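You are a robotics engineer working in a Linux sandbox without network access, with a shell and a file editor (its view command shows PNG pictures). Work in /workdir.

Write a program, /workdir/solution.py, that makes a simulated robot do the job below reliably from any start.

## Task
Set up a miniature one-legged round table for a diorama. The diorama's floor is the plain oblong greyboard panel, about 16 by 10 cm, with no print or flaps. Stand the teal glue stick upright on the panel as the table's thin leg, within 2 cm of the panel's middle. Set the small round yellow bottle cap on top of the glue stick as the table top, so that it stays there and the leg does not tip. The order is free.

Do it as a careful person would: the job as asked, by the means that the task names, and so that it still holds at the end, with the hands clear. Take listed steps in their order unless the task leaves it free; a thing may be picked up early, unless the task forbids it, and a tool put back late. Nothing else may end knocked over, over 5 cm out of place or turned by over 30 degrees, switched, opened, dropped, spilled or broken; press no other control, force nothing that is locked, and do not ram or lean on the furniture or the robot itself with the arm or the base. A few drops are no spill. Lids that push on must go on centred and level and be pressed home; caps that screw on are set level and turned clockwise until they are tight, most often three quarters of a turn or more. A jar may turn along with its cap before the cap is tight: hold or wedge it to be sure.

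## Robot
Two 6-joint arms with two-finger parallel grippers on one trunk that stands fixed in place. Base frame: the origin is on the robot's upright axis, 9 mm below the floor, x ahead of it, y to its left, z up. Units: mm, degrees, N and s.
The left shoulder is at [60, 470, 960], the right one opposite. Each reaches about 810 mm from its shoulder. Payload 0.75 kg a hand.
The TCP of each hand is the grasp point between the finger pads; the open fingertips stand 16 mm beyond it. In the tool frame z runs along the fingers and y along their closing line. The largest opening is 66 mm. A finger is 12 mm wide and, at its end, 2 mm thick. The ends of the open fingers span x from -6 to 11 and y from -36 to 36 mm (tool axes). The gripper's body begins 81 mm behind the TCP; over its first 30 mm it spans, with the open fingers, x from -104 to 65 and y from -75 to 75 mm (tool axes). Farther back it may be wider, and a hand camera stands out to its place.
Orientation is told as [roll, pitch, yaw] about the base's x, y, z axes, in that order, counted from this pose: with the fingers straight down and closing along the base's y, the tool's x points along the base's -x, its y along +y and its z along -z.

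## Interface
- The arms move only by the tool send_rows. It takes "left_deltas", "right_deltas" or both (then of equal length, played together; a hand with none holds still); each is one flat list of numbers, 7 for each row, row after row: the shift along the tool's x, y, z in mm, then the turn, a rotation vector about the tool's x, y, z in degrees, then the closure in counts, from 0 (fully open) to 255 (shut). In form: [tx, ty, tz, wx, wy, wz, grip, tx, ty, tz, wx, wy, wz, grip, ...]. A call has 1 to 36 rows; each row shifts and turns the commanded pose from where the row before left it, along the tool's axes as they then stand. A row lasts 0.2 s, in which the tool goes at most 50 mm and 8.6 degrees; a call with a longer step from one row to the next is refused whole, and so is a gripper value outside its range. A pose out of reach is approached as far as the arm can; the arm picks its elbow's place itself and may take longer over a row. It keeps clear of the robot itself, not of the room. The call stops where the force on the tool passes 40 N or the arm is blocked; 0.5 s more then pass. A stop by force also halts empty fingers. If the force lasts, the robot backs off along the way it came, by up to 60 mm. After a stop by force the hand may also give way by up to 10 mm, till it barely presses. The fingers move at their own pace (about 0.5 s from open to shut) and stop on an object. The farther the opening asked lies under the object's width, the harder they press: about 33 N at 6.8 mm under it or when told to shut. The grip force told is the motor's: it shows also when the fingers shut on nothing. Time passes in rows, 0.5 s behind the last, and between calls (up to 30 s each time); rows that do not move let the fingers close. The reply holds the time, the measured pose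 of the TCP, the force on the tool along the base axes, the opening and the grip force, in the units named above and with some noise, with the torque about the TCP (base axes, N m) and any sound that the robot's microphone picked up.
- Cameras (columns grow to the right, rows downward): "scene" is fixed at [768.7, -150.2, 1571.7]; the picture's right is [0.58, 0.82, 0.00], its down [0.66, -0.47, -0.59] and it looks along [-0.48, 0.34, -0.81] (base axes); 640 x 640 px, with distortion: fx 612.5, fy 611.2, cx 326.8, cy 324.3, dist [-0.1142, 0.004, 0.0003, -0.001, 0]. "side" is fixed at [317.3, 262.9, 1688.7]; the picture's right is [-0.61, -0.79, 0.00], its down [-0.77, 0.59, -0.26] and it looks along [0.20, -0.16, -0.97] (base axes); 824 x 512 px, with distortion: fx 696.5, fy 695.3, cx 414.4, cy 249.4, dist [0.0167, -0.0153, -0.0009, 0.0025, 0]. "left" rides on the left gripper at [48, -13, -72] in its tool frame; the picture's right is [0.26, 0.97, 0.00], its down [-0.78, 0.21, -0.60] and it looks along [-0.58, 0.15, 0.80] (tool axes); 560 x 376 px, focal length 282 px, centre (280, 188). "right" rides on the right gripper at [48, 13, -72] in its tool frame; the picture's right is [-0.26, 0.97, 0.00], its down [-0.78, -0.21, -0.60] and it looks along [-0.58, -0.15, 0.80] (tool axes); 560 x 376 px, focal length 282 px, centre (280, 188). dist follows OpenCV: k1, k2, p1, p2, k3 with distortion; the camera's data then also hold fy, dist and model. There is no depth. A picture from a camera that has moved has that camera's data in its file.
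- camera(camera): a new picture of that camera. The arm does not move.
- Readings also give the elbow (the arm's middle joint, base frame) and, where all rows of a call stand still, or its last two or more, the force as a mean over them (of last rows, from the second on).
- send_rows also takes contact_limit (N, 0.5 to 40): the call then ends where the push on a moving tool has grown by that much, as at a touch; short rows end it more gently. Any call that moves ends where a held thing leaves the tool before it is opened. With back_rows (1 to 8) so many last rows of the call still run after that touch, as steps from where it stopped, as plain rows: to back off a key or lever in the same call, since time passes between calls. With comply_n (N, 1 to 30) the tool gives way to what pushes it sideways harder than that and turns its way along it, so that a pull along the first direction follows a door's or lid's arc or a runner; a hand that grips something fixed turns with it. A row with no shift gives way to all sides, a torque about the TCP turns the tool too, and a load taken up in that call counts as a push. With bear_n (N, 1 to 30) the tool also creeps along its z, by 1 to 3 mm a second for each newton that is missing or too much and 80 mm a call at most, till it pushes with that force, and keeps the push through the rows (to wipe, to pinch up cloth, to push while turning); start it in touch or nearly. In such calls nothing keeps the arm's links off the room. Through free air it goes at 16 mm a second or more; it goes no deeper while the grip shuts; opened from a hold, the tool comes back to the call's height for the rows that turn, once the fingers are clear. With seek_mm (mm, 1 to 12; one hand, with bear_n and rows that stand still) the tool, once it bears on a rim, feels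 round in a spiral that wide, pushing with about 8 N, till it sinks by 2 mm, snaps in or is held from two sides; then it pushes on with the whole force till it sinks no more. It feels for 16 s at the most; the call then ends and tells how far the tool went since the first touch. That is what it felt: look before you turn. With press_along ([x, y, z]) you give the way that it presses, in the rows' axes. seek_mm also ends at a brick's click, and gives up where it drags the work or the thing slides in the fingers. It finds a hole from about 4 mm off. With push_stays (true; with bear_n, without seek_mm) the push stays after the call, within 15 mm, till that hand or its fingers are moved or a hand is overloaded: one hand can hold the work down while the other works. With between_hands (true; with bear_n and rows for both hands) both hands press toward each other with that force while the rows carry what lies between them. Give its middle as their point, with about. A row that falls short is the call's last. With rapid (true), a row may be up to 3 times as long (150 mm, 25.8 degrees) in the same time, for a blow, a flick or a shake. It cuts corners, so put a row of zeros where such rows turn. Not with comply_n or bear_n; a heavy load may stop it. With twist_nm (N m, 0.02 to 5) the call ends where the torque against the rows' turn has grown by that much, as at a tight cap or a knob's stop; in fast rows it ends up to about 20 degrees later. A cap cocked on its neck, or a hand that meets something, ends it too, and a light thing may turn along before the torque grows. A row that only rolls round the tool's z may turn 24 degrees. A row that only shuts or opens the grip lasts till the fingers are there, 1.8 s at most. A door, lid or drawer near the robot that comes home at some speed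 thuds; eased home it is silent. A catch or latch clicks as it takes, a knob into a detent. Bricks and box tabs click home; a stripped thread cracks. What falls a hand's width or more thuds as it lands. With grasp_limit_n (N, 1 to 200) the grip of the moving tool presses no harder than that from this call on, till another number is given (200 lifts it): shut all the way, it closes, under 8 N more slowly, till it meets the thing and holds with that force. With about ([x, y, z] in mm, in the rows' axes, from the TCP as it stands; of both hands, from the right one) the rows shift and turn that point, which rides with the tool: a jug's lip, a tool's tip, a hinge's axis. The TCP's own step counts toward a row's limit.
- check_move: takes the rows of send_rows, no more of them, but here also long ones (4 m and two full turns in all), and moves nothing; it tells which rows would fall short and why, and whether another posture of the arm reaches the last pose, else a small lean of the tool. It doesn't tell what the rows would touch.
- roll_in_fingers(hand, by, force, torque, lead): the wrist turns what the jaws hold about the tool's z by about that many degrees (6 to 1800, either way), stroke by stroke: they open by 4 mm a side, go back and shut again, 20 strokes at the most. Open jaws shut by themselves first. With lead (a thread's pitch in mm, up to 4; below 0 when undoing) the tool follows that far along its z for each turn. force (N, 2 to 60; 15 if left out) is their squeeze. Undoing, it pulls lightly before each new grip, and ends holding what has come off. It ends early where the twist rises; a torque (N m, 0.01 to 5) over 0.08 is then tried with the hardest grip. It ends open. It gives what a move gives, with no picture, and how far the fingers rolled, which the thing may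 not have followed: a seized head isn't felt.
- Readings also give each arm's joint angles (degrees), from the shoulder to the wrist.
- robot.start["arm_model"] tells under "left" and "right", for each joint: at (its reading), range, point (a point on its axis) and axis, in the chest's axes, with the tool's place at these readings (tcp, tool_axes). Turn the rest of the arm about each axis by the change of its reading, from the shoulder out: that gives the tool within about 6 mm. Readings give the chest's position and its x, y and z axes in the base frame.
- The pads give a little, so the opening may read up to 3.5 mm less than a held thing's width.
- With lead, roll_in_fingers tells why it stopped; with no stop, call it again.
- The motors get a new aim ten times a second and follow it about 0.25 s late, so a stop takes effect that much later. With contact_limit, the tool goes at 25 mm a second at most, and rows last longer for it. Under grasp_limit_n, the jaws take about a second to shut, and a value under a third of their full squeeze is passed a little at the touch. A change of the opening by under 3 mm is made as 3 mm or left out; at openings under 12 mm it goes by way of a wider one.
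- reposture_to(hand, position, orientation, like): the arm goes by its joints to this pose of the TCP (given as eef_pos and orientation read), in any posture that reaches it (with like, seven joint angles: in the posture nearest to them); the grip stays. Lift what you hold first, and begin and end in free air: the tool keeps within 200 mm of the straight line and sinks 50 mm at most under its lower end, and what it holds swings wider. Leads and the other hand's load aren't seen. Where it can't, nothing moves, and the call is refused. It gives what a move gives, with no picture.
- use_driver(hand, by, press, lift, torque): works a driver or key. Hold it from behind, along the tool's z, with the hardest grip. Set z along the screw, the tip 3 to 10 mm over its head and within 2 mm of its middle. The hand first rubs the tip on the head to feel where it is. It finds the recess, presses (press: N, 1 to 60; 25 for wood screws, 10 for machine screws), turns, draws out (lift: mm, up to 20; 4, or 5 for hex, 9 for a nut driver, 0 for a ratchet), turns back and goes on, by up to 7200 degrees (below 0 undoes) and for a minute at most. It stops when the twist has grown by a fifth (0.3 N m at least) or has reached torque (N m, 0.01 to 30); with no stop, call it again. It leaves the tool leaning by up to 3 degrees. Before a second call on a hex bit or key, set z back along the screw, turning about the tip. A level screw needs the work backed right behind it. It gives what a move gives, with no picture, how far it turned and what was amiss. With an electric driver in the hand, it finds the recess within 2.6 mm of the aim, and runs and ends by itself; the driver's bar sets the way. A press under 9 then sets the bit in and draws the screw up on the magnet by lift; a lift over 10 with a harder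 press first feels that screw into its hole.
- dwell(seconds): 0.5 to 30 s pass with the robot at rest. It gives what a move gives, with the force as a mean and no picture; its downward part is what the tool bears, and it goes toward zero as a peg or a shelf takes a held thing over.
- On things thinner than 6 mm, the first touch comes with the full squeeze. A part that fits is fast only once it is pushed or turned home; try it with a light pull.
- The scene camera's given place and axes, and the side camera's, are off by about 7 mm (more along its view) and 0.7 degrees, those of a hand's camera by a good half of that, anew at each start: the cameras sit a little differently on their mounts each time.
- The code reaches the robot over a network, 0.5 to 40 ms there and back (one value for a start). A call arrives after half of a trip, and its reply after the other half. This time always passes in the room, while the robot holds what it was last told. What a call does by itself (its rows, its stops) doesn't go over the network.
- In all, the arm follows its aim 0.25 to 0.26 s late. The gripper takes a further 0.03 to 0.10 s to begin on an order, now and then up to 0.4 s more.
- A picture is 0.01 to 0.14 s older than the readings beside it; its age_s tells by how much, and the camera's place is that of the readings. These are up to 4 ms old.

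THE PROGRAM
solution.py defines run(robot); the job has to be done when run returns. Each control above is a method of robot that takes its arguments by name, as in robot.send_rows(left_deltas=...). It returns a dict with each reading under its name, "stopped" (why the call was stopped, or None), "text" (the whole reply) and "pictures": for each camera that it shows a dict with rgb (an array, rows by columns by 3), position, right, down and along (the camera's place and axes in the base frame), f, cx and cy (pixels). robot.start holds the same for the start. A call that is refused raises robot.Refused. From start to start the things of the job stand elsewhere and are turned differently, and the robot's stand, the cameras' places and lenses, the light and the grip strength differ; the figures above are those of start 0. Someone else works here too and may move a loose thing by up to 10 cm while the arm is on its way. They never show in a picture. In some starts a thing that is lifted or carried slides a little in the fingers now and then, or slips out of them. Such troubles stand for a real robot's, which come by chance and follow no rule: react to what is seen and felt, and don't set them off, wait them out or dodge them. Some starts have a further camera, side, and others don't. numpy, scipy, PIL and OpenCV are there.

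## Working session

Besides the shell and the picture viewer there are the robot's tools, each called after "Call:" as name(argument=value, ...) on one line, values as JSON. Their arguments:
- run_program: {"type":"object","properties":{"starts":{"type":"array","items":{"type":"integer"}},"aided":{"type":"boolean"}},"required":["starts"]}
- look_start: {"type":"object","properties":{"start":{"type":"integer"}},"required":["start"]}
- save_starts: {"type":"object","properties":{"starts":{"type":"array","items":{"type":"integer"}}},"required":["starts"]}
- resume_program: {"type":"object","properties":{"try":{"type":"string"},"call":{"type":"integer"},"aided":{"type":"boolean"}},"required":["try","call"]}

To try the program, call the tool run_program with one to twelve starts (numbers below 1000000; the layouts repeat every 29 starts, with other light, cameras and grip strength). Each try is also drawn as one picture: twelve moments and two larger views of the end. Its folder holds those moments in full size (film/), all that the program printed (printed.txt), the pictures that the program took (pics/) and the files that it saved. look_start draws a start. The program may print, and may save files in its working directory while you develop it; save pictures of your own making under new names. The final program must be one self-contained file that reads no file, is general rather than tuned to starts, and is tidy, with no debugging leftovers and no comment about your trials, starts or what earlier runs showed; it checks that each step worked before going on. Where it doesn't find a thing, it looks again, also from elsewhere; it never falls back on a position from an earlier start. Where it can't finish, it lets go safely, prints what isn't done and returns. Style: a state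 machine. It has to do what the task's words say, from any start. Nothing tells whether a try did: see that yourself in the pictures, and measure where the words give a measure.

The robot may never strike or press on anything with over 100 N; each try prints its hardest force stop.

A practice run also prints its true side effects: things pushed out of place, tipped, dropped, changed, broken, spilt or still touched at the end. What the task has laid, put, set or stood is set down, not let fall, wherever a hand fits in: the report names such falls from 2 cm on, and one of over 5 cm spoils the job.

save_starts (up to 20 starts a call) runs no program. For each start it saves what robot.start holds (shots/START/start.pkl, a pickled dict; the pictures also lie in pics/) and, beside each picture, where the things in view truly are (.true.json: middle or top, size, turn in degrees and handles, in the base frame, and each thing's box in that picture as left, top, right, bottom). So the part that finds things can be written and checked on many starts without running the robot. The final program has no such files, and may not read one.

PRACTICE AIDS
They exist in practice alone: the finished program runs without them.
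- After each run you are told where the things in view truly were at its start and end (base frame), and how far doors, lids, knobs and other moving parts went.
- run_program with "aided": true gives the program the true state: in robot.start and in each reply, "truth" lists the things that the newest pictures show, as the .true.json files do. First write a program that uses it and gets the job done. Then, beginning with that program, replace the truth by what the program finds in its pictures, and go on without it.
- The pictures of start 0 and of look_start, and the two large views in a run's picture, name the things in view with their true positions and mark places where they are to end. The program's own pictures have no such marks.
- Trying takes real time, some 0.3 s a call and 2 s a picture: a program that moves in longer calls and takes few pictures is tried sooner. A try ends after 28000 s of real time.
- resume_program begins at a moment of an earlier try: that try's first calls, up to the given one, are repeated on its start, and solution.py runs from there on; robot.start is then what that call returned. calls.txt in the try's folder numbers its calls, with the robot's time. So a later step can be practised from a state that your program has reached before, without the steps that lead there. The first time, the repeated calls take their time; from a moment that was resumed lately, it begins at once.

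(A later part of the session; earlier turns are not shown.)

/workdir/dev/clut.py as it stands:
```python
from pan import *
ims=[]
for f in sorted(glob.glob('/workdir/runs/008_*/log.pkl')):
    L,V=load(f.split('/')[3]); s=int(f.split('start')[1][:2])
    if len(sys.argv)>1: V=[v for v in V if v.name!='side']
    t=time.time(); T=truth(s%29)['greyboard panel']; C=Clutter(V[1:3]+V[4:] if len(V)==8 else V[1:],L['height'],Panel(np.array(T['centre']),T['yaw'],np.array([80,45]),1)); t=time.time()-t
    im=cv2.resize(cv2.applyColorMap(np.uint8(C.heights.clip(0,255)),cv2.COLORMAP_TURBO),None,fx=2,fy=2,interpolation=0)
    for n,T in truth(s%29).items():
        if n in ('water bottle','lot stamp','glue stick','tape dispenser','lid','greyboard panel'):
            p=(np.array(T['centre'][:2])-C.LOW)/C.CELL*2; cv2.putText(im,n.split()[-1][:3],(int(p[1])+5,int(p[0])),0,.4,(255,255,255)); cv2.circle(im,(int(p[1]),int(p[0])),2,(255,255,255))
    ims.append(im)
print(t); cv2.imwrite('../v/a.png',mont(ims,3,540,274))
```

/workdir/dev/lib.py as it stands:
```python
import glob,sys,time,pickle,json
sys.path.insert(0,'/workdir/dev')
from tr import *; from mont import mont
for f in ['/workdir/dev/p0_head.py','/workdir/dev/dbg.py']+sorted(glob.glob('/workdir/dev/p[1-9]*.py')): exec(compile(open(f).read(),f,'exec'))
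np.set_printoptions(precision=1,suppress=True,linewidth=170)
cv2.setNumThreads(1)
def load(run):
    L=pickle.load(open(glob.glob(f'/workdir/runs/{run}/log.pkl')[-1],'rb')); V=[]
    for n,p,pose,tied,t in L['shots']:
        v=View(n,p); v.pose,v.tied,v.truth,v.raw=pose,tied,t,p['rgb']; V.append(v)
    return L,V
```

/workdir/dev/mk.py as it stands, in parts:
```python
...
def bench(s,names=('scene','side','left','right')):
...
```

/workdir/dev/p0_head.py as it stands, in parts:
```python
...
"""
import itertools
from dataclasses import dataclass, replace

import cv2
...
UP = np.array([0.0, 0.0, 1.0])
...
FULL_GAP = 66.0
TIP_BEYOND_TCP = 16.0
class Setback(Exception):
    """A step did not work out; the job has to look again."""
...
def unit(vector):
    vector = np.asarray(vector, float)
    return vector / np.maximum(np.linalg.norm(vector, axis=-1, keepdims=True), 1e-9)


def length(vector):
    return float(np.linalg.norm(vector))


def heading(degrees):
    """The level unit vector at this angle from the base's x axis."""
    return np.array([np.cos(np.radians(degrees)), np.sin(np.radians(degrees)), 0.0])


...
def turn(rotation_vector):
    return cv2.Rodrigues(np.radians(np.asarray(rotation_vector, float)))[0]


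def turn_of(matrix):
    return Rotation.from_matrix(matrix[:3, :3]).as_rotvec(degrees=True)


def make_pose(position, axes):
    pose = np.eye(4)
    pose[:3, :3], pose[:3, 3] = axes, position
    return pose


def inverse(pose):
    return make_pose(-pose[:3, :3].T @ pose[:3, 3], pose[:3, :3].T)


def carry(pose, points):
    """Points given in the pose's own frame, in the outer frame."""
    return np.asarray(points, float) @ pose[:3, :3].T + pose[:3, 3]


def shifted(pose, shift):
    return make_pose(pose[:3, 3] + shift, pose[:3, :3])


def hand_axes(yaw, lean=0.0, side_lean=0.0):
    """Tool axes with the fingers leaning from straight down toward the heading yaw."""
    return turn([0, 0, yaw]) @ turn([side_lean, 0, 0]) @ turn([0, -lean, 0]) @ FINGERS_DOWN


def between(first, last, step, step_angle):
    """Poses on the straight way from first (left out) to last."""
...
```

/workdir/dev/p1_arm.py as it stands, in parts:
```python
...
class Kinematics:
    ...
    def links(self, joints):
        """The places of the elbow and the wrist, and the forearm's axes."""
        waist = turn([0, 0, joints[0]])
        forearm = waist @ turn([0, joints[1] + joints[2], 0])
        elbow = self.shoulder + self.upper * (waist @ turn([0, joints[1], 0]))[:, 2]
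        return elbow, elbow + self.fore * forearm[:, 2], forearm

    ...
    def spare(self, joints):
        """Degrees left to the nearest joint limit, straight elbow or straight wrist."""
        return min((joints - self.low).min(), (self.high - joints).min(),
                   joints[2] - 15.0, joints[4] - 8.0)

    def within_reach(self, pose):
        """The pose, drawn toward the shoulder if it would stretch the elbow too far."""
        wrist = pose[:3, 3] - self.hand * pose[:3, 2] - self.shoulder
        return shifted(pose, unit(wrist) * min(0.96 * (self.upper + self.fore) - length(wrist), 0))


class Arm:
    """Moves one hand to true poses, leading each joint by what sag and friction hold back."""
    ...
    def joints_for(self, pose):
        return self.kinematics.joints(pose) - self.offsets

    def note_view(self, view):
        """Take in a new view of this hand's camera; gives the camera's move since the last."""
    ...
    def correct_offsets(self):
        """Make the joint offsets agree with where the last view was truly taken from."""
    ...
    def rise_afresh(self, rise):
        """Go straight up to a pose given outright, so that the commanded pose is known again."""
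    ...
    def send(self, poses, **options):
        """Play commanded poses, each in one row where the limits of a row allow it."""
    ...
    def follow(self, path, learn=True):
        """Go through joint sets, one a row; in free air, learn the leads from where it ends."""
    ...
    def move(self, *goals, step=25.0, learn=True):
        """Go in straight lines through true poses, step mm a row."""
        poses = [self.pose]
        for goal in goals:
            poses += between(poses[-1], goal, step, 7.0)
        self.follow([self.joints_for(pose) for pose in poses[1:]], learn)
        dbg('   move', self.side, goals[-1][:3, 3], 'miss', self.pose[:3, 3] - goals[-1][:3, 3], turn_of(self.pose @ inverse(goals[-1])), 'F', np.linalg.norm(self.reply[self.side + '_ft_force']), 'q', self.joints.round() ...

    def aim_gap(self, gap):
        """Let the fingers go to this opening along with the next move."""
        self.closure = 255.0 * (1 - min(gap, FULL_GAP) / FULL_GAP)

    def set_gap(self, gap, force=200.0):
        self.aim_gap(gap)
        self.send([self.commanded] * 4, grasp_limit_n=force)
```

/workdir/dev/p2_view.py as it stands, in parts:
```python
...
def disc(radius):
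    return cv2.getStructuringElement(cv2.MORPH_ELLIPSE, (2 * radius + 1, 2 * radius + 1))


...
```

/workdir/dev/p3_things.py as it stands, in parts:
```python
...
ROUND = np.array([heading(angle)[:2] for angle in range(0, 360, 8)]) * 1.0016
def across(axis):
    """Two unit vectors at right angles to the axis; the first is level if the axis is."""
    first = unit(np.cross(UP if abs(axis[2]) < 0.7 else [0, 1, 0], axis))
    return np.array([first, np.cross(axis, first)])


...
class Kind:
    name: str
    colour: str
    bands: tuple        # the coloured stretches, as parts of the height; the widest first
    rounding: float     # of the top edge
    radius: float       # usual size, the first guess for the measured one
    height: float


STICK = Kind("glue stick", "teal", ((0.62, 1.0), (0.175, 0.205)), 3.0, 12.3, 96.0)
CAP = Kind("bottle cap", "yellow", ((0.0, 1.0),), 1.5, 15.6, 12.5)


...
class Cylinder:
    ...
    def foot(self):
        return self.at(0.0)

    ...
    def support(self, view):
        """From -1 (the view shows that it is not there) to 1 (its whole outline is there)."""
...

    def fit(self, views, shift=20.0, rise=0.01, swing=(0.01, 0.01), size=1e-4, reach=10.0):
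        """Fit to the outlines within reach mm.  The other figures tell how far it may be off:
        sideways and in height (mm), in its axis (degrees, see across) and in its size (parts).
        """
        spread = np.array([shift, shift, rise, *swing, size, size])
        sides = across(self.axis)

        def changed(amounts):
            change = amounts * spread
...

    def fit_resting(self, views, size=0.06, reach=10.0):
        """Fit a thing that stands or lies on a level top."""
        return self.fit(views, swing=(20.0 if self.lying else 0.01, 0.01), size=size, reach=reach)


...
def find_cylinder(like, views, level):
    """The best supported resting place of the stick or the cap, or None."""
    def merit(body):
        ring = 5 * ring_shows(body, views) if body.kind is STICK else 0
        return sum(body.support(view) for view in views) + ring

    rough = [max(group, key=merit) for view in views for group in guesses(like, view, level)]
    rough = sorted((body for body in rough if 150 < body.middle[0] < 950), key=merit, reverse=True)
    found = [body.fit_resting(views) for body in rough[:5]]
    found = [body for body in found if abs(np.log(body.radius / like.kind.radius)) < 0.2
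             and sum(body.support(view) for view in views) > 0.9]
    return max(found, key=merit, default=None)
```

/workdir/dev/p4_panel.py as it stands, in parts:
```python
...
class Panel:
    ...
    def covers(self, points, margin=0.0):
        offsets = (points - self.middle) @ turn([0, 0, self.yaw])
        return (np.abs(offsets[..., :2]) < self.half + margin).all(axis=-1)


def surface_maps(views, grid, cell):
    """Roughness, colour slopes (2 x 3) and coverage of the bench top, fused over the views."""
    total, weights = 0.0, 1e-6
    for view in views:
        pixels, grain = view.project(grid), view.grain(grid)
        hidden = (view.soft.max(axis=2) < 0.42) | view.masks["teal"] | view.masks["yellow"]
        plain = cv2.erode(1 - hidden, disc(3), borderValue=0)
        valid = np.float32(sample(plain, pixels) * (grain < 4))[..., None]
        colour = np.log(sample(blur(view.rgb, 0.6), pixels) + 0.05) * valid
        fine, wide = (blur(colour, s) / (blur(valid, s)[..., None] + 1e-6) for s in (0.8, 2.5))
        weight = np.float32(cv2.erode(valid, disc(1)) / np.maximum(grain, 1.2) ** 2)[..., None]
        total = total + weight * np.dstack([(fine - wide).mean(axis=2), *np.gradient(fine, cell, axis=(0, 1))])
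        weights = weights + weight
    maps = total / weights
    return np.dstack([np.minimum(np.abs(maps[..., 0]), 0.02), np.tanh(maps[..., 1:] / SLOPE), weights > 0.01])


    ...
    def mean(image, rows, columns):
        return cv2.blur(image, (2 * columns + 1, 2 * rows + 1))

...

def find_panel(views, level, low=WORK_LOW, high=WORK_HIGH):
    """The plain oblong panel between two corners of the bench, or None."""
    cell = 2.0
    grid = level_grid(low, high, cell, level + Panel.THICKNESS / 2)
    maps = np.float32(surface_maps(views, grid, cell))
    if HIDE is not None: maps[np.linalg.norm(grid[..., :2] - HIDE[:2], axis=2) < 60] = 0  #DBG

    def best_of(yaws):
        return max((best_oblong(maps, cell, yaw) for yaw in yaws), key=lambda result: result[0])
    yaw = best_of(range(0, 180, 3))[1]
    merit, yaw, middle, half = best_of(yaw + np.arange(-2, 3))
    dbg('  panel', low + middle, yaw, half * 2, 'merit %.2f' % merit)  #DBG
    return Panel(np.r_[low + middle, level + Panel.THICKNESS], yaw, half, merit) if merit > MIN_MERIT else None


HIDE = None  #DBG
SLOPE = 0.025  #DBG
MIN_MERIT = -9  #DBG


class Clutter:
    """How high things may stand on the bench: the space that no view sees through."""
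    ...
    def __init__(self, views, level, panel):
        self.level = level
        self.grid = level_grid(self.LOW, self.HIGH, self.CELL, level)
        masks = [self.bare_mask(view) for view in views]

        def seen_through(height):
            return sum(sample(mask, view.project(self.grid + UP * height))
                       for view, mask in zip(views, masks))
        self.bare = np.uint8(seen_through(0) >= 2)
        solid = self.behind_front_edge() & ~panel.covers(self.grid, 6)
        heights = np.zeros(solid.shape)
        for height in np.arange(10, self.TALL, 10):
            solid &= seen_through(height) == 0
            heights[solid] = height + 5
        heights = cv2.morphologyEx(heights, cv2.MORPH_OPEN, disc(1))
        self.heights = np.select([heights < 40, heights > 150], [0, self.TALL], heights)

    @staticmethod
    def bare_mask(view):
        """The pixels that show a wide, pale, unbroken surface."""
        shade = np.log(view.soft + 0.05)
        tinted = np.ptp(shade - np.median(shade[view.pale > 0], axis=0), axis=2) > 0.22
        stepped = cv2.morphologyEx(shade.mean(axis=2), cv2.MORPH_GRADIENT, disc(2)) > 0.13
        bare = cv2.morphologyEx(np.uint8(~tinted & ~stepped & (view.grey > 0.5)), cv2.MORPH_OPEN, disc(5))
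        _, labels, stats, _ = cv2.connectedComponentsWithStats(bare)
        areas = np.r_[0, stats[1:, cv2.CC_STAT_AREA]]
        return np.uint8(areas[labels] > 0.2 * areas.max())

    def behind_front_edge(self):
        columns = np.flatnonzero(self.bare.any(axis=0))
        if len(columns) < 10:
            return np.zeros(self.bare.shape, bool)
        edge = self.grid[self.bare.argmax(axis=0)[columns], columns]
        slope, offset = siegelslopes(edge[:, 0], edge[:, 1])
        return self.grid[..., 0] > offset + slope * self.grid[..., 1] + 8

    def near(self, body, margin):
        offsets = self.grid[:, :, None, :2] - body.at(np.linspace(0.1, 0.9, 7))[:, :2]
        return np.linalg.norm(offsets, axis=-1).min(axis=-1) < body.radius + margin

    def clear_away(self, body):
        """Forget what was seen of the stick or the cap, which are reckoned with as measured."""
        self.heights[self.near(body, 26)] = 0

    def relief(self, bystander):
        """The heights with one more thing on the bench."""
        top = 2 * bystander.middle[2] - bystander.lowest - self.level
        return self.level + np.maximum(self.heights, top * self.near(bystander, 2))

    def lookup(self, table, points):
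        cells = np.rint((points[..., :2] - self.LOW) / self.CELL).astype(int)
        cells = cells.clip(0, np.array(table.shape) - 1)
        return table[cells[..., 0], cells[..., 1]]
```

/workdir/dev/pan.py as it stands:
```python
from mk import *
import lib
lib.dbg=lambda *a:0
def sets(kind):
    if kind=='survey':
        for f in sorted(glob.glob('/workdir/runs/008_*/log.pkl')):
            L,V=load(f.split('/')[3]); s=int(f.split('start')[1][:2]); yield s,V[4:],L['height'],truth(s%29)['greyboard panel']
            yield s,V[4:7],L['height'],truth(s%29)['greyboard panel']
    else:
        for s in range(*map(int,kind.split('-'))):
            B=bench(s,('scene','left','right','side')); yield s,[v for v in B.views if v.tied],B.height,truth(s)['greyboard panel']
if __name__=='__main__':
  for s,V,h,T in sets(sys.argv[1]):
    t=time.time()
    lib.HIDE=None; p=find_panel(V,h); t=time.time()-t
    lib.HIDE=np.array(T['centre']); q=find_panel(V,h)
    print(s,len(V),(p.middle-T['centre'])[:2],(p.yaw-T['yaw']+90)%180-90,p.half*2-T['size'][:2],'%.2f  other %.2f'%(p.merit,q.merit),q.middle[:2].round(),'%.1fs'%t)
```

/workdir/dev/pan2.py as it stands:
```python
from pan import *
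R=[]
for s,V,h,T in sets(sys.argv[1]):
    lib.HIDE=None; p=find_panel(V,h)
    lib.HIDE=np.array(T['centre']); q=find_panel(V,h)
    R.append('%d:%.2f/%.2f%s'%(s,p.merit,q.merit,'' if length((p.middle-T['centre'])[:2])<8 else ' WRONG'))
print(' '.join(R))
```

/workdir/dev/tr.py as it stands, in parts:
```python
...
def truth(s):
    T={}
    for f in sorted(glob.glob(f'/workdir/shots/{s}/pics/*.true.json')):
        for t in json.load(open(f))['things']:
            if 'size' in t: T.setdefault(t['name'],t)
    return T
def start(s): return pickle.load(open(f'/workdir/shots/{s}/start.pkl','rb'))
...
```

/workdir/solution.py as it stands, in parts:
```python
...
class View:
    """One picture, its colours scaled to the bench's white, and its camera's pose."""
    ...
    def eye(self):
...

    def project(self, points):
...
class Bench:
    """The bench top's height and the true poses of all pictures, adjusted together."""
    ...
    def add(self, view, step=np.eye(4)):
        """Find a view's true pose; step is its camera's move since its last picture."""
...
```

View /workdir/v/c.png

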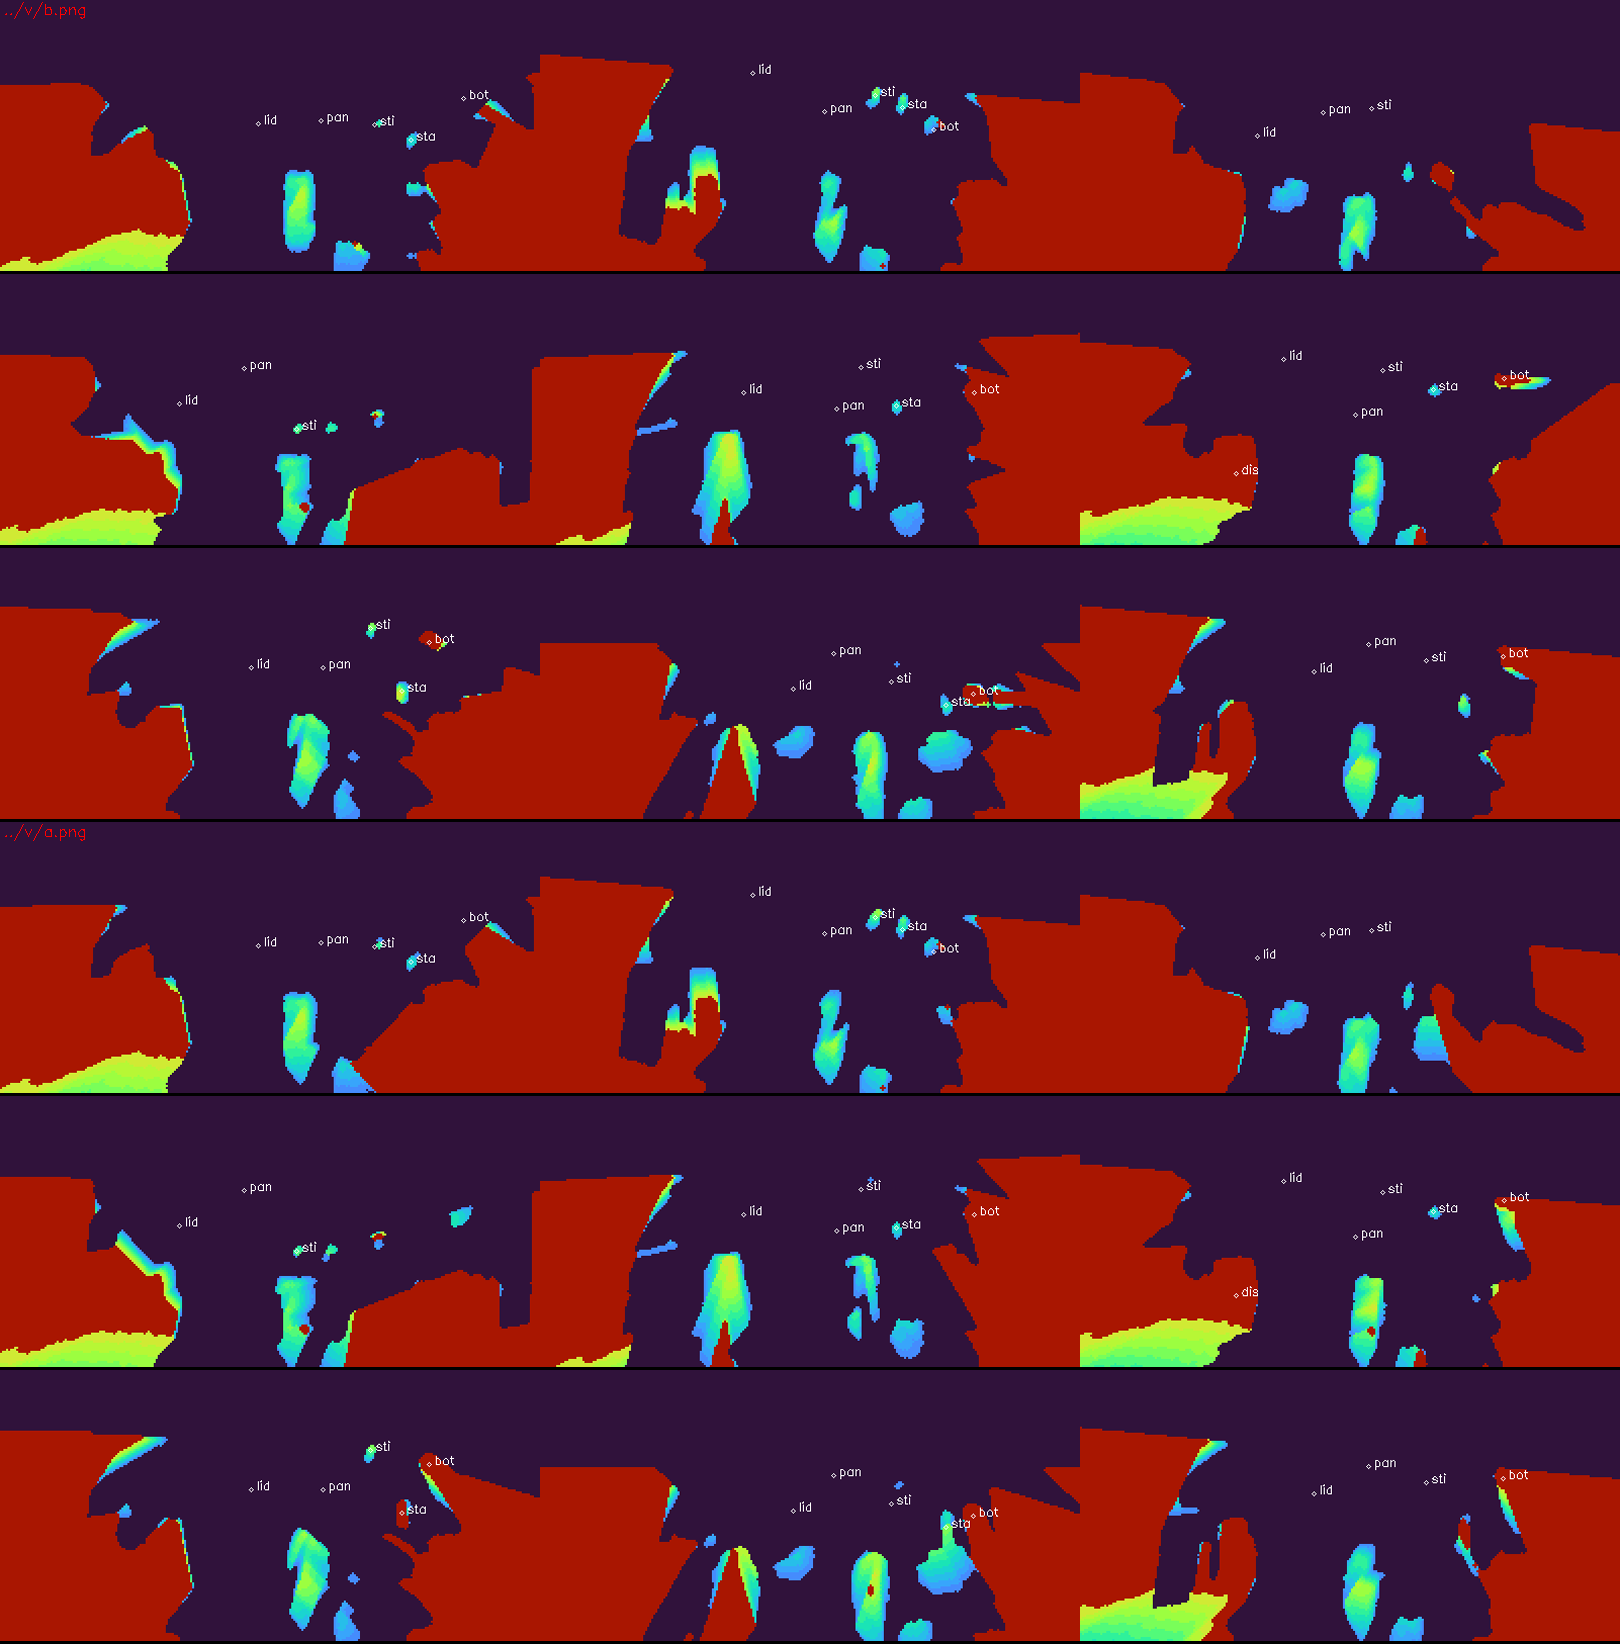

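```bash
cd /workdir && python - <<'E'
s=open('dev/p4_panel.py').read()
s=s.replace('''        solid = self.behind_front_edge() & ~panel.covers(self.grid, 6)
        heights = np.zeros(solid.shape)
        for height in np.arange(10, self.TALL, 10):
            solid &= seen_through(height) == 0
            heights[solid] = height + 5
        heights = cv2.morphologyEx(heights, cv2.MORPH_OPEN, disc(1))
        self.heights = np.select([heights < 40, heights > 150], [0, self.TALL], heights)
''','''        votes = np.cumsum([seen_through(height) for height in np.arange(10, self.TALL, 10)], axis=0)
        heights = 10.0 * (votes < 3).sum(axis=0)
        heights[panel.covers(self.grid, 6) | self.before_front_edge(seen_through(0) > 0)] = 0
        heights = cv2.morphologyEx(heights, cv2.MORPH_OPEN, disc(1))
        self.heights = np.select([heights < 50, heights > 150], [0, self.TALL], heights)
''')
a=s.index('    def behind_front_edge'); b=s.index('    def near(')
s=s[:a]+'''    def before_front_edge(self, on_bench):
        columns = np.flatnonzero(on_bench.sum(axis=0) >= 0.3 * on_bench.sum(axis=0).max())
        edge = self.grid[on_bench.argmax(axis=0)[columns], columns]
        slope, offset = siegelslopes(edge[:, 0], edge[:, 1])
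        return self.grid[..., 0] < offset + slope * self.grid[..., 1] + 10

'''+s[b:]
s=s.replace("cv2.MORPH_OPEN, disc(5))","cv2.MORPH_OPEN, disc(8))")
open('dev/p4_panel.py','w').write(s)
E
cd dev; export OMP_NUM_THREADS=1; python clut.py
```

```text
0.38460636138916016
```

View /workdir/v/a.png

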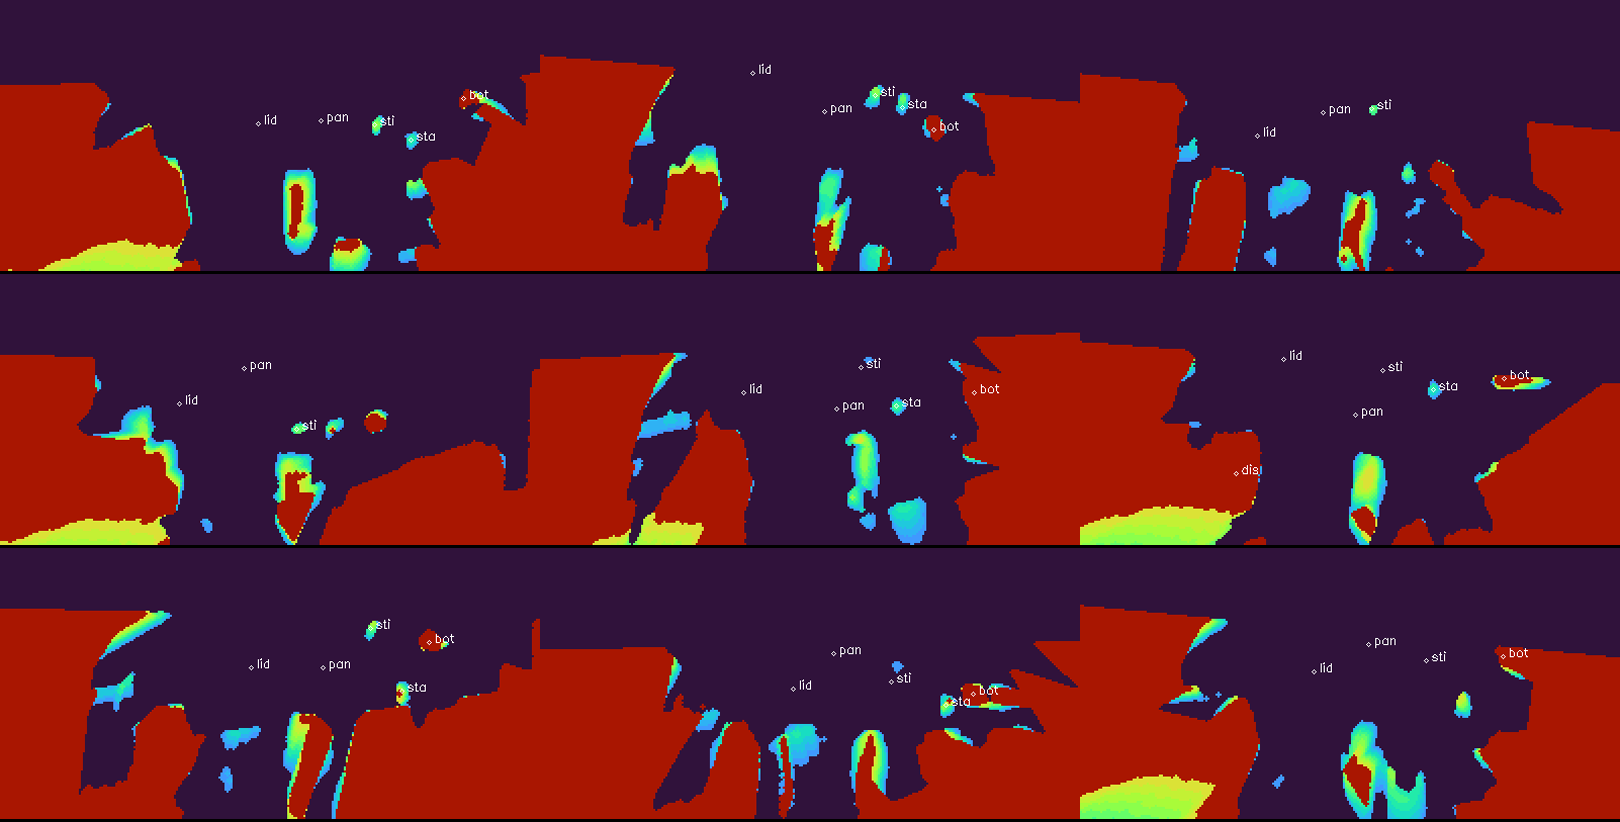

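```bash
cd /workdir && cat > dev/p5_plan.py <<'E'
# ------------------------------------------------------------------ choosing grips and ways

PAD = np.array([2.5, 0.0, 9.0])     # midway between the fingers' ends, in the tool frame
FINGER_PLAY = 18.0                  # how much wider than a thing the fingers open around it


def hand_points(gap):
    """Points all over the fingers (their ends first), the gripper and the wrist."""
    fingers = [(PAD[0] + x * (6 + 14 * up), y * (gap / 2 + outer * (3 + 39 * up)), TIP_BEYOND_TCP - 97 * up)
               for up in np.linspace(0, 1, 7) for x in (-1, 1) for y in (-1, 1) for outer in (0, 1)]
    slices = ((-81, -104, 65, 75), (-111, -104, 65, 75), (-145, -104, 45, 45), (-180, -40, 40, 40),
              (-215, -40, 40, 40))
    return np.array(fingers + [
        (x, y, z) for z, back, front, half in slices
        for x in np.linspace(back, front, (front - back) // 28 + 1)
        for y in np.linspace(-half, half, half // 14 + 1)])


def hand_turns(axis, held_axis):
    """Tool axes, all round, that give a thing held along held_axis this axis in the room."""
    side = unit(np.cross(held_axis, [0, 1, 0]))
    grip = np.array([np.cross(side, held_axis), side, held_axis])
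    room = np.array([*across(axis), axis]).T
    turns = (room @ turn([0, 0, spin]) @ grip for spin in range(0, 360, 10))
    return [axes for axes in turns if axes[2, 2] < -0.3]


def grip_pose(thing, axes):
    """The tool's pose on a resting thing, the fingertips just clear of what it rests on."""
    pose = make_pose(thing.at(thing.kind.grip_part) - axes @ PAD, axes)
    tips = PAD * [1, 0, 0] + list(itertools.product(
        (-6, 6), np.array([-1, 1]) * (thing.radius + FINGER_PLAY / 2 + 2), [TIP_BEYOND_TCP]))
    return shifted(pose, UP * max(thing.lowest + 2.5 - carry(pose, tips)[:, 2].min(), 0))


def backed_off(pose, rise):
    """The pose drawn back along the fingers until it is about so much higher."""
    shift = -pose[:3, 2] * rise / max(-pose[2, 2], 0.75)
    return shifted(pose, np.r_[shift[:2], rise])


@dataclass(frozen=True)
class Errand:
    """One pick and place."""
    arm: Arm
    thing: Cylinder
    axes: np.ndarray    # of the tool at the pick
    goal: Cylinder
    final: bool         # False: the thing is only put where it can be taken better


class Planner:
    """Weighs hand poses by reach, by the camera's view and by room to the other things."""

    HOVER = 70.0
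    DETOUR_COST = 4.0

    def __init__(self, arms, clutter, bystanders, failures):
        self.arms, self.clutter, self.failures = arms, clutter, failures
        relief = clutter.relief(bystanders)
        self.close_tops, self.wide_tops = (cv2.dilate(relief, disc(radius)) for radius in (3, 7))
        self.points = hand_points(48.0)

    def arm_points(self, arm, pose, tool_points):
        elbow, wrist, forearm = arm.kinematics.links(arm.kinematics.joints(pose))
        line = np.linspace(wrist, elbow, 10) - UP * 35
        return np.r_[carry(pose, tool_points), line + 20 * forearm[:, 1], line - 20 * forearm[:, 1]]

    @staticmethod
    def strain(arm, pose):
        joints = arm.joints_for(pose)
        if arm.kinematics.spare(joints) < 7:
            return np.inf
        excess = np.array([(60 - joints[2]) / 15, (32 - joints[4]) / 12, (abs(joints[3]) - 30) / 45])
        return float((excess.clip(0) ** 2).sum() + 0.3 * (joints[5] / 120) ** 2)

    def cost(self, arm, pose):
        cost = self.strain(arm, pose)
        if cost < np.inf:
            cost += 0.3 * self.strain(arm, backed_off(pose, self.HOVER))
        if cost == np.inf:
            return cost
        points = self.arm_points(arm, pose, self.points)
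        for tops, margin, weight in ((self.close_tops, 8, 12.0), (self.wide_tops, 20, 0.2)):
            top = self.clutter.lookup(tops, points)
            cost += weight * (((top + margin - points[:, 2]) / 20).clip(0, 1) @ (top > self.clutter.level))
        body_room = carry(pose, self.points[self.points[:, 2] < -80])[:, 2].min() - self.clutter.level
        other = next(other for other in self.arms if other is not arm)
        hand_room = np.linalg.norm(points - carry(other.pose, [0, 0, -80]), axis=1).min()
        gaze = np.degrees(np.arccos(-(pose @ arm.mount)[2, 2]))
        excess = np.array([(26 - body_room) / 4, (200 - hand_room) / 25, (gaze - 45) / 28, abs(pose[2, 1]) / 0.16])
        repeats = sum(failed.arm is arm and length(turn_of(failed.axes.T @ pose[:3, :3])) < 20
                      for failed in self.failures)
        return float(cost + (excess.clip(0) ** 2).sum() + 1 + pose[2, 2] + 0.7 * repeats)

    def grips(self, thing, among=None):
        """For each arm and each slant of the thing in the fingers: the least cost and its axes."""
        best = {}
        for arm, slant in among or itertools.product(self.arms, np.arange(-135, 136, 7.5)):
            held_axis = turn([0, slant, 0]) @ -UP
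            options = [(self.cost(arm, grip_pose(thing, axes)), axes)
                       for axes in hand_turns(thing.axis, held_axis) if abs(axes[2, 1]) < 0.2]
            best[arm, slant] = min(options, key=lambda option: option[0], default=(np.inf, None))
        return {key: option for key, option in best.items() if option[0] < np.inf}

    def resting_places(self, thing):
        """Ways to put the thing down on bare bench in front of the robot."""
        free = cv2.erode(self.clutter.bare, disc(5)) & (self.wide_tops == self.clutter.level)
        axes = [heading(angle) for angle in range(0, 360, 30)] if thing.lying else []
        for x, y, axis in itertools.product(range(400, 560, 50), range(-210, 211, 70), [UP] + axes):
            place = replace(thing, middle=np.array([x, y, 0.0]), axis=axis)
            if self.clutter.lookup(free, place.at([0.1, 0.5, 0.9])).all():
                yield replace(place, middle=place.middle + UP * (self.clutter.level - place.lowest))

    def plan(self, thing, goal):
        """The errand that takes a thing to its goal or toward it; with no goal, out of the way."""
        def link(first, second):
            options = [(first[key][0] + second[key][0], key) for key in first if key in second]
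            return min(options, key=lambda option: option[0], default=(np.inf, None))

        here, there = self.grips(thing), self.grips(goal) if goal else {}
        (least, key), target = link(here, there), goal
        dbg('  direct', least, key and (key[0].side, key[1]))  #DBG
        if least > self.DETOUR_COST + 1 and here:
            cheap = [k for grips in (here, there) for k in sorted(grips, key=lambda k: grips[k][0])[:8]]
            for place in self.resting_places(thing):
                stop = self.grips(place, cheap)
                cost, first = link(here, stop)
                cost += self.DETOUR_COST + length(place.middle - thing.middle) / 500
                cost += link(stop, there)[0] if goal else 0
                if cost < least:
                    least, key, target = cost, first, place
        if key is None:
            raise Setback("no arm can move the %s" % thing.kind.name)
        dbg('  plan', thing.kind.name, least, key[0].side, key[1], here[key][0], 'to', target.middle, target.axis, target is goal)  #DBG
        return Errand(key[0], thing, here[key][1], target, target is goal)

    def place_pose(self, arm, held, goal):
        """The best tool pose that brings a held thing to its goal, with no needless turning."""
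        poses = [make_pose(goal.middle - axes @ held.middle, axes) for axes in hand_turns(goal.axis, held.axis)]
        costs = [self.cost(arm, pose) + abs(arm.joints_for(pose)[5] - arm.joints[5]) / 300 for pose in poses]
        if min(costs, default=np.inf) == np.inf:
            raise Setback("the %s cannot be set down as it is held" % held.kind.name)
        return poses[np.argmin(costs)]

    def route(self, arm, goal, held=None):
        """Poses from the hand to the goal, raised over whatever stands in between."""
        points = hand_points(arm.gap)
        if held:
            rim = held.radius * ROUND[::9] @ across(held.axis)
            points = np.r_[points, held.foot + rim, held.middle + rim, held.top + rim]
        way = arm.sweep_to(goal)
        lifts = []
        for pose in way:
            places = self.arm_points(arm, pose, points)
            lifts.append(max((self.clutter.lookup(self.wide_tops, places) + 25 - places[:, 2]).max(), 0))
        lifts = np.minimum(np.maximum.accumulate(lifts), np.maximum.accumulate(lifts[::-1])[::-1])
        dbg('   route lift', lifts.max(), lifts[0], lifts[-1])  #DBG
        return [arm.kinematics.within_reach(shifted(pose, UP * lift)) for pose, lift in zip(way, lifts)] + [goal]


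E
python - <<'E'
s=open('dev/p4_panel.py').read()
a=s.index('    def relief'); b=s.index('    def lookup(')
s=s[:a]+'''    def relief(self, bystanders):
        """The heights in the base frame, with these things on the bench."""
        tops = [(2 * body.middle[2] - body.lowest - self.level) * self.near(body, 2) for body in bystanders]
        return self.level + np.max([self.heights, *tops], axis=0)

'''+s[b:]
s=s.replace("np.tanh(maps[..., 1:] / SLOPE)","np.tanh(maps[..., 1:] / 0.025)").replace("SLOPE = 0.025  #DBG\n","")
s=s.replace(" if merit > MIN_MERIT else None","").replace("MIN_MERIT = -9  #DBG\n","")
s=s.replace('"""The plain oblong panel between two corners of the bench, or None."""','"""What looks most like the plain oblong panel between two corners of the bench."""')
open('dev/p4_panel.py','w').write(s)

s=open('dev/p3_things.py').read()
s=s.replace('''    height: float


STICK''','''    height: float
    grip_part: float    # where it is gripped, as a part of the height
    grip_force: float


STICK''').replace("3.0, 12.3, 96.0)","3.0, 12.3, 96.0, 0.77, 22.0)").replace("1.5, 15.6, 12.5)","1.5, 15.6, 12.5, 0.5, 12.0)")
s=s.replace('''    radius: float
    height: float

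    def at(''','''    radius: float
    height: float
    size_doubt: float = 0.06

    def at(''')
s=s.replace('''    def fit_resting(self, views, size=0.06, reach=10.0):''','''    def fit_resting(self, views, reach=10.0):''').replace("0.01), size=size, reach=reach)","0.01), size=self.size_doubt, reach=reach)")
open('dev/p3_things.py','w').write(s)

s=open('dev/p1_arm.py').read()
s=s.replace('''    def aim_gap(self, gap):''','''    def sweep_to(self, goal):
        """Poses on the straight way to the goal, turning as the joints' limits allow."""
        first, last = self.joints + self.offsets, self.kinematics.joints(goal)
        count = 2 + int(max(length((goal - self.pose)[:3, 3]) / 22, np.abs(last - first).max() / 6))
        return [make_pose(position, self.kinematics.pose(joints)[:3, :3]) for position, joints in
                zip(np.linspace(self.pose[:3, 3], goal[:3, 3], count), np.linspace(first, last, count))]

    def levers(self, point):
        """How far a point of the tool goes for a degree of each joint (3 x 6)."""
        places = [carry(self.kinematics.pose(self.joints + self.offsets + step), point)
                  for step in np.eye(6) * 0.01]
        return (places - carry(self.pose, point)).T / 0.01

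    def aim_over(self, point, target):
        """Trim the wrist until sinking will take a point of the tool to the target.

        The wrist's short lever gives the finest steps; each trim takes a run-up from above,
        because a joint that starts from rest jumps.  Gives the miss that is left.
        """
        for trims_left in range(5, -1, -1):
            levers, offset = self.levers(point), target - carry(self.pose, point)
            miss = offset - levers[:, 1] * offset[2] / levers[2, 1]
            dbg('   trim', miss, offset[2])  #DBG
            if not 0.35 < length(miss) < 5 or not trims_left:
                return length(miss)
            change, run_up = np.zeros(6), np.zeros(6)
            change[3:5] = np.linalg.solve(levers[:, [1, 3, 4]], offset)[1:].clip(-4, 4)
            change[np.linalg.norm(levers * change, axis=0) < 0.2] = 0
            run_up = np.copysign(1.0, levers[2]) * (change != 0)
            self.follow([self.joints + change + part * run_up for part in (1, 1, 0.55, 0.2, 0)])

    def sink(self, point, depth):
        """Lower a point of the tool by the shoulder alone, so that no other joint stirs."""
        change = np.eye(6)[1] * depth / -self.levers(point)[2, 1]
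        self.follow([self.joints + part * change for part in np.linspace(0, 1, 8)[1:]], learn=False)

    def aim_gap(self, gap):''')
s=s.replace("            change, run_up = np.zeros(6), np.zeros(6)\n","            change = np.zeros(6)\n")
s=s.replace('''        self.aim_gap(gap)
        self.send([self.commanded] * 4, grasp_limit_n=force)
''','''        """Move the fingers, with the joints first eased so that the jolt cannot shift them."""
        lead = self.kinematics.joints(self.commanded) - self.joints
        self.send([self.kinematics.pose(self.joints + 0.3 * lead + 0.7 * self.leads.mean(axis=0))])
        self.aim_gap(gap)
        self.send([self.commanded] * 4, grasp_limit_n=force)
''')
open('dev/p1_arm.py','w').write(s)
E
cat > dev/p6_job.py <<'E'
# ------------------------------------------------------------------ the job

class State(Enum):
    BEGIN = auto()      # take in the first pictures and raise the hands
    SURVEY = auto()     # hands clear; find the panel, the stick and the cap
    DECIDE = auto()     # check what is done and plan the next errand
    APPROACH = auto()   # hover over the thing and measure it from close by
    GRASP = auto()      # take it and lift it
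    CARRY = auto()      # bring it over its goal
    ALIGN = auto()      # see how it is held and where its goal is now
    SET_DOWN = auto()   # lower it onto the panel or the bench
    SEAT_CAP = auto()   # lower the cap over the stick's top
    RELEASE = auto()    # let go and draw back
    RECOVER = auto()    # get clear after a setback
    GIVE_UP = auto()    # let go safely and tell what is left
    END = auto()


class Job:
    """The state machine.  Each state's method gives the next state or raises a Setback."""

    # Where the hands look from: x, y of the left hand, height over the bench, inward yaw, lean.
    LOOKOUTS = ((290, 320, 310, 45, 17), (300, 170, 330, 0, 8), (340, 400, 330, 10, 15),
                (400, 200, 300, 20, 10))
    USUAL_BENCH_HEIGHT = 800.0
    LEG_LEEWAY = 13.0       # from the panel's middle; the rest of the 2 cm is for measuring errors
    LEVEL_CAP = 11.0        # a cap that tilts more is caught on its rim
    CARRY_GAP = 28.0        # under a held thing that hovers over its goal
    MOST_ERRANDS = 14
    MOST_SETBACKS = 12
    MOST_CARRIES = 8        # within one errand

    def __init__(self, robot):
        self.robot = robot
        self.arms = {side: Arm(robot, side) for side in ("left", "right")}
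        self.cameras = [name for name in ("scene", "left", "right", "side") if name in robot.start["pictures"]]
        self.bench = Bench(self.USUAL_BENCH_HEIGHT)
        self.things = {kind: Cylinder(kind, np.zeros(3), UP, kind.radius, kind.height) for kind in (STICK, CAP)}
        self.views = []         # the pictures since the last survey began
        self.panel = self.clutter = self.errand = None
        self.held = None        # the thing in the fingers, in the tool frame
        self.failures = []
        self.errands = self.setbacks = self.carries = self.balks = 0
        self.left_to_do = "the glue stick is not on the panel, and the cap is not on the stick"

    def run(self):
        steps = {State.BEGIN: self.begin, State.SURVEY: self.survey, State.DECIDE: self.decide,
                 State.APPROACH: self.approach, State.GRASP: self.grasp, State.CARRY: self.carry_over,
                 State.ALIGN: self.align, State.SET_DOWN: self.set_down, State.SEAT_CAP: self.seat_cap,
                 State.RELEASE: self.release, State.RECOVER: self.recover, State.GIVE_UP: self.give_up}
        state = State.BEGIN
        while state is not State.END:
            dbg(state.name, '%.0f s' % time.process_time()); TAG[0] = state.name  #DBG
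            try:
                state = steps[state]()
            except (Setback, self.robot.Refused) as trouble:
                print("Setback in %s: %s" % (state.name, trouble))
                self.setbacks += 1
                state = State.RECOVER if self.setbacks <= self.MOST_SETBACKS else State.GIVE_UP

    # ---- helpers

    def take_in(self, name, reply):
        view = View(name, reply["pictures"][name])
        self.bench.add(view, np.eye(4) if view.fixed else self.arms[name].note_view(view))
        for arm in self.arms.values():
            arm.correct_offsets()
        note_shot(self, view, reply)  #DBG
        return view

    def look(self, *names):
        """New views of these cameras, as far as their true poses could be found."""
        views = [self.take_in(name, self.robot.camera(camera=name)) for name in names]
        views = [view for view in views if view.tied]
        self.views += views
        return views

    def planner(self, moving=None):
        bystanders = [thing for kind, thing in self.things.items() if kind is not moving]
        return Planner(list(self.arms.values()), self.clutter, bystanders, self.failures)

    def take_lookout(self, arm, lookout):
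        x, y, height, yaw, lean = lookout
        sign = 1 if arm.side == "left" else -1
        goal = make_pose([x, sign * y, self.bench.height + height], hand_axes(-sign * yaw, lean))
        if length((goal - arm.pose)[:3, 3]) > 25 or length(turn_of(goal @ inverse(arm.pose))) > 8:
            arm.move(*(self.planner().route(arm, goal) if self.clutter else arm.sweep_to(goal)))

    def find_cap(self, stick):
        """The cap on the stick or on the bench, whichever the views bear out better."""
        like = self.things[CAP]
        options = [find_cylinder(like, self.views, self.bench.height)]
        if stick and not stick.lying:
            perched = replace(like, middle=stick.top, axis=UP).fit(self.views, 10, 10, (25, 25))
            options.append(perched if perched.evidence(self.views) > 0.9 else None)
        return max(filter(None, options), key=lambda cap: cap.evidence(self.views), default=None)

    def stick_goal(self):
        stick = self.things[STICK]
        return replace(stick, middle=self.panel.middle + UP * stick.height / 2, axis=UP)

    def cap_goal(self):
        """The cap with its rim level with the stick's top."""
        cap = self.things[CAP]
        return replace(cap, middle=self.things[STICK].top + UP * cap.height / 2, axis=UP)

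    def pick_pose(self):
        thing = self.things[self.errand.thing.kind]
        return grip_pose(thing, swing_between(self.errand.thing.axis, thing.axis) @ self.errand.axes)

    def place_pose(self):
        """The pose nearest to the hand's own that has the held thing at its goal."""
        axes, goal = self.errand.arm.pose[:3, :3], self.errand.goal
        axes = swing_between(axes @ self.held.axis, goal.axis) @ axes
        return make_pose(goal.middle - axes @ self.held.middle, axes)

    def holding(self):
        return self.held is not None and -5 < self.errand.arm.gap - 2 * self.held.radius < 3.5

    def check_grip(self):
        if not self.holding():
            raise Setback("the %s is not in the fingers" % self.errand.thing.kind.name)

    def measure_held(self, views):
        """See how the thing sits in the fingers; gives how far its ends have shifted there."""
        self.check_grip()
        before, pose = self.held, self.errand.arm.pose
        self.held = before.moved(pose).fit(views, 6, 6, (6, 6), reach=14).moved(inverse(pose))
        dbg('   held', self.held.middle, self.held.axis * 57.3, 'tilt', self.held.moved(pose).tilt, np.array([self.held.moved(pose).support(v) for v in views]), 'gap', self.errand.arm.gap, versus(self.held.moved(pose)))  #DBG
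        return max(length(self.held.middle + sign * 30 * self.held.axis - before.middle - sign * 30 * before.axis)
                   for sign in (-1, 1))

    # ---- states

    def begin(self):
        for name in self.cameras:
            self.take_in(name, self.robot.start)
        for arm in self.arms.values():
            arm.rise_afresh(max(self.bench.height + self.LOOKOUTS[0][2] - arm.pose[2, 3], 0) + 10)
        return State.SURVEY

    def survey(self):
        self.views = []
        for count, lookout in enumerate(self.LOOKOUTS):
            for arm in self.arms.values():
                self.take_lookout(arm, lookout)
            if not self.look(*self.cameras):
                continue
            stick = find_cylinder(self.things[STICK], self.views, self.bench.height)
            panel = find_panel(self.views, self.bench.height, [stick] if stick else [])
            if stick and panel.covers(stick.middle):
                stick = replace(stick, middle=stick.middle + UP * Panel.THICKNESS).fit_resting(self.views)
            cap = self.find_cap(stick)
            dbg('  stick', versus(stick, self.views), '\n  cap', versus(cap, self.views))  #DBG
            known = self.panel is not None and length(panel.middle - self.panel.middle) < 6
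            if stick and cap and panel.merit > (0.4 if known else 1.0 - 0.15 * count):
                self.things, self.panel = {STICK: stick, CAP: cap}, panel
                self.clutter = Clutter(self.views, self.bench.height, panel)
                self.clutter.clear_away(stick)
                self.clutter.clear_away(cap)
                return State.DECIDE
        self.left_to_do = "the table is not set up: the panel, the stick and the cap were not all found"
        return State.GIVE_UP

    def decide(self):
        stick, cap = self.things[STICK], self.things[CAP]
        off_middle = length((stick.middle - self.panel.middle)[:2])
        leg_stands = not stick.lying and off_middle < self.LEG_LEEWAY
        cap_is_up = cap.lowest > self.bench.height + stick.height / 2
        cap_sits = (cap_is_up and cap.tilt < self.LEVEL_CAP
                    and length((cap.middle - stick.middle)[:2]) < stick.radius / 2)
        if leg_stands and cap_sits:
            print("Done: the stick stands %.0f mm from the panel's middle with the cap on top." % off_middle)
            return State.END
        self.left_to_do = ("the cap is not set level on the stick" if leg_stands else
                           "the stick does not stand at the panel's middle with the cap on it")
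        self.errands += 1
        if self.errands > self.MOST_ERRANDS:
            return State.GIVE_UP
        for arm in self.arms.values():
            self.take_lookout(arm, self.LOOKOUTS[0])
        self.errand, self.carries, self.balks = None, 0, 0
        if leg_stands or cap_is_up:
            self.errand = self.planner(CAP).plan(cap, self.cap_goal() if leg_stands else None)
        else:
            self.errand = self.planner(STICK).plan(stick, self.stick_goal())
        return State.APPROACH

    def approach(self):
        arm, kind = self.errand.arm, self.errand.thing.kind
        for rise in (Planner.HOVER, 28.0):
            goal = backed_off(self.pick_pose(), rise)
            arm.move(*(self.planner().route(arm, goal) if rise == Planner.HOVER else [goal]))
            close = self.look(arm.side)
            thing = self.things[kind]
            if thing.lowest > self.bench.height + 20:
                thing = thing.fit(self.views, 10, 10, (25, 25), reach=6)
            else:
                thing = thing.fit_resting(self.views, reach=6)
            dbg('  close', versus(thing, self.views))  #DBG
            if thing.evidence(close) < 0.25:
                raise Setback("the %s is not seen where it was" % kind.name)
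            self.things[kind] = thing
        return State.GRASP

    def grasp(self):
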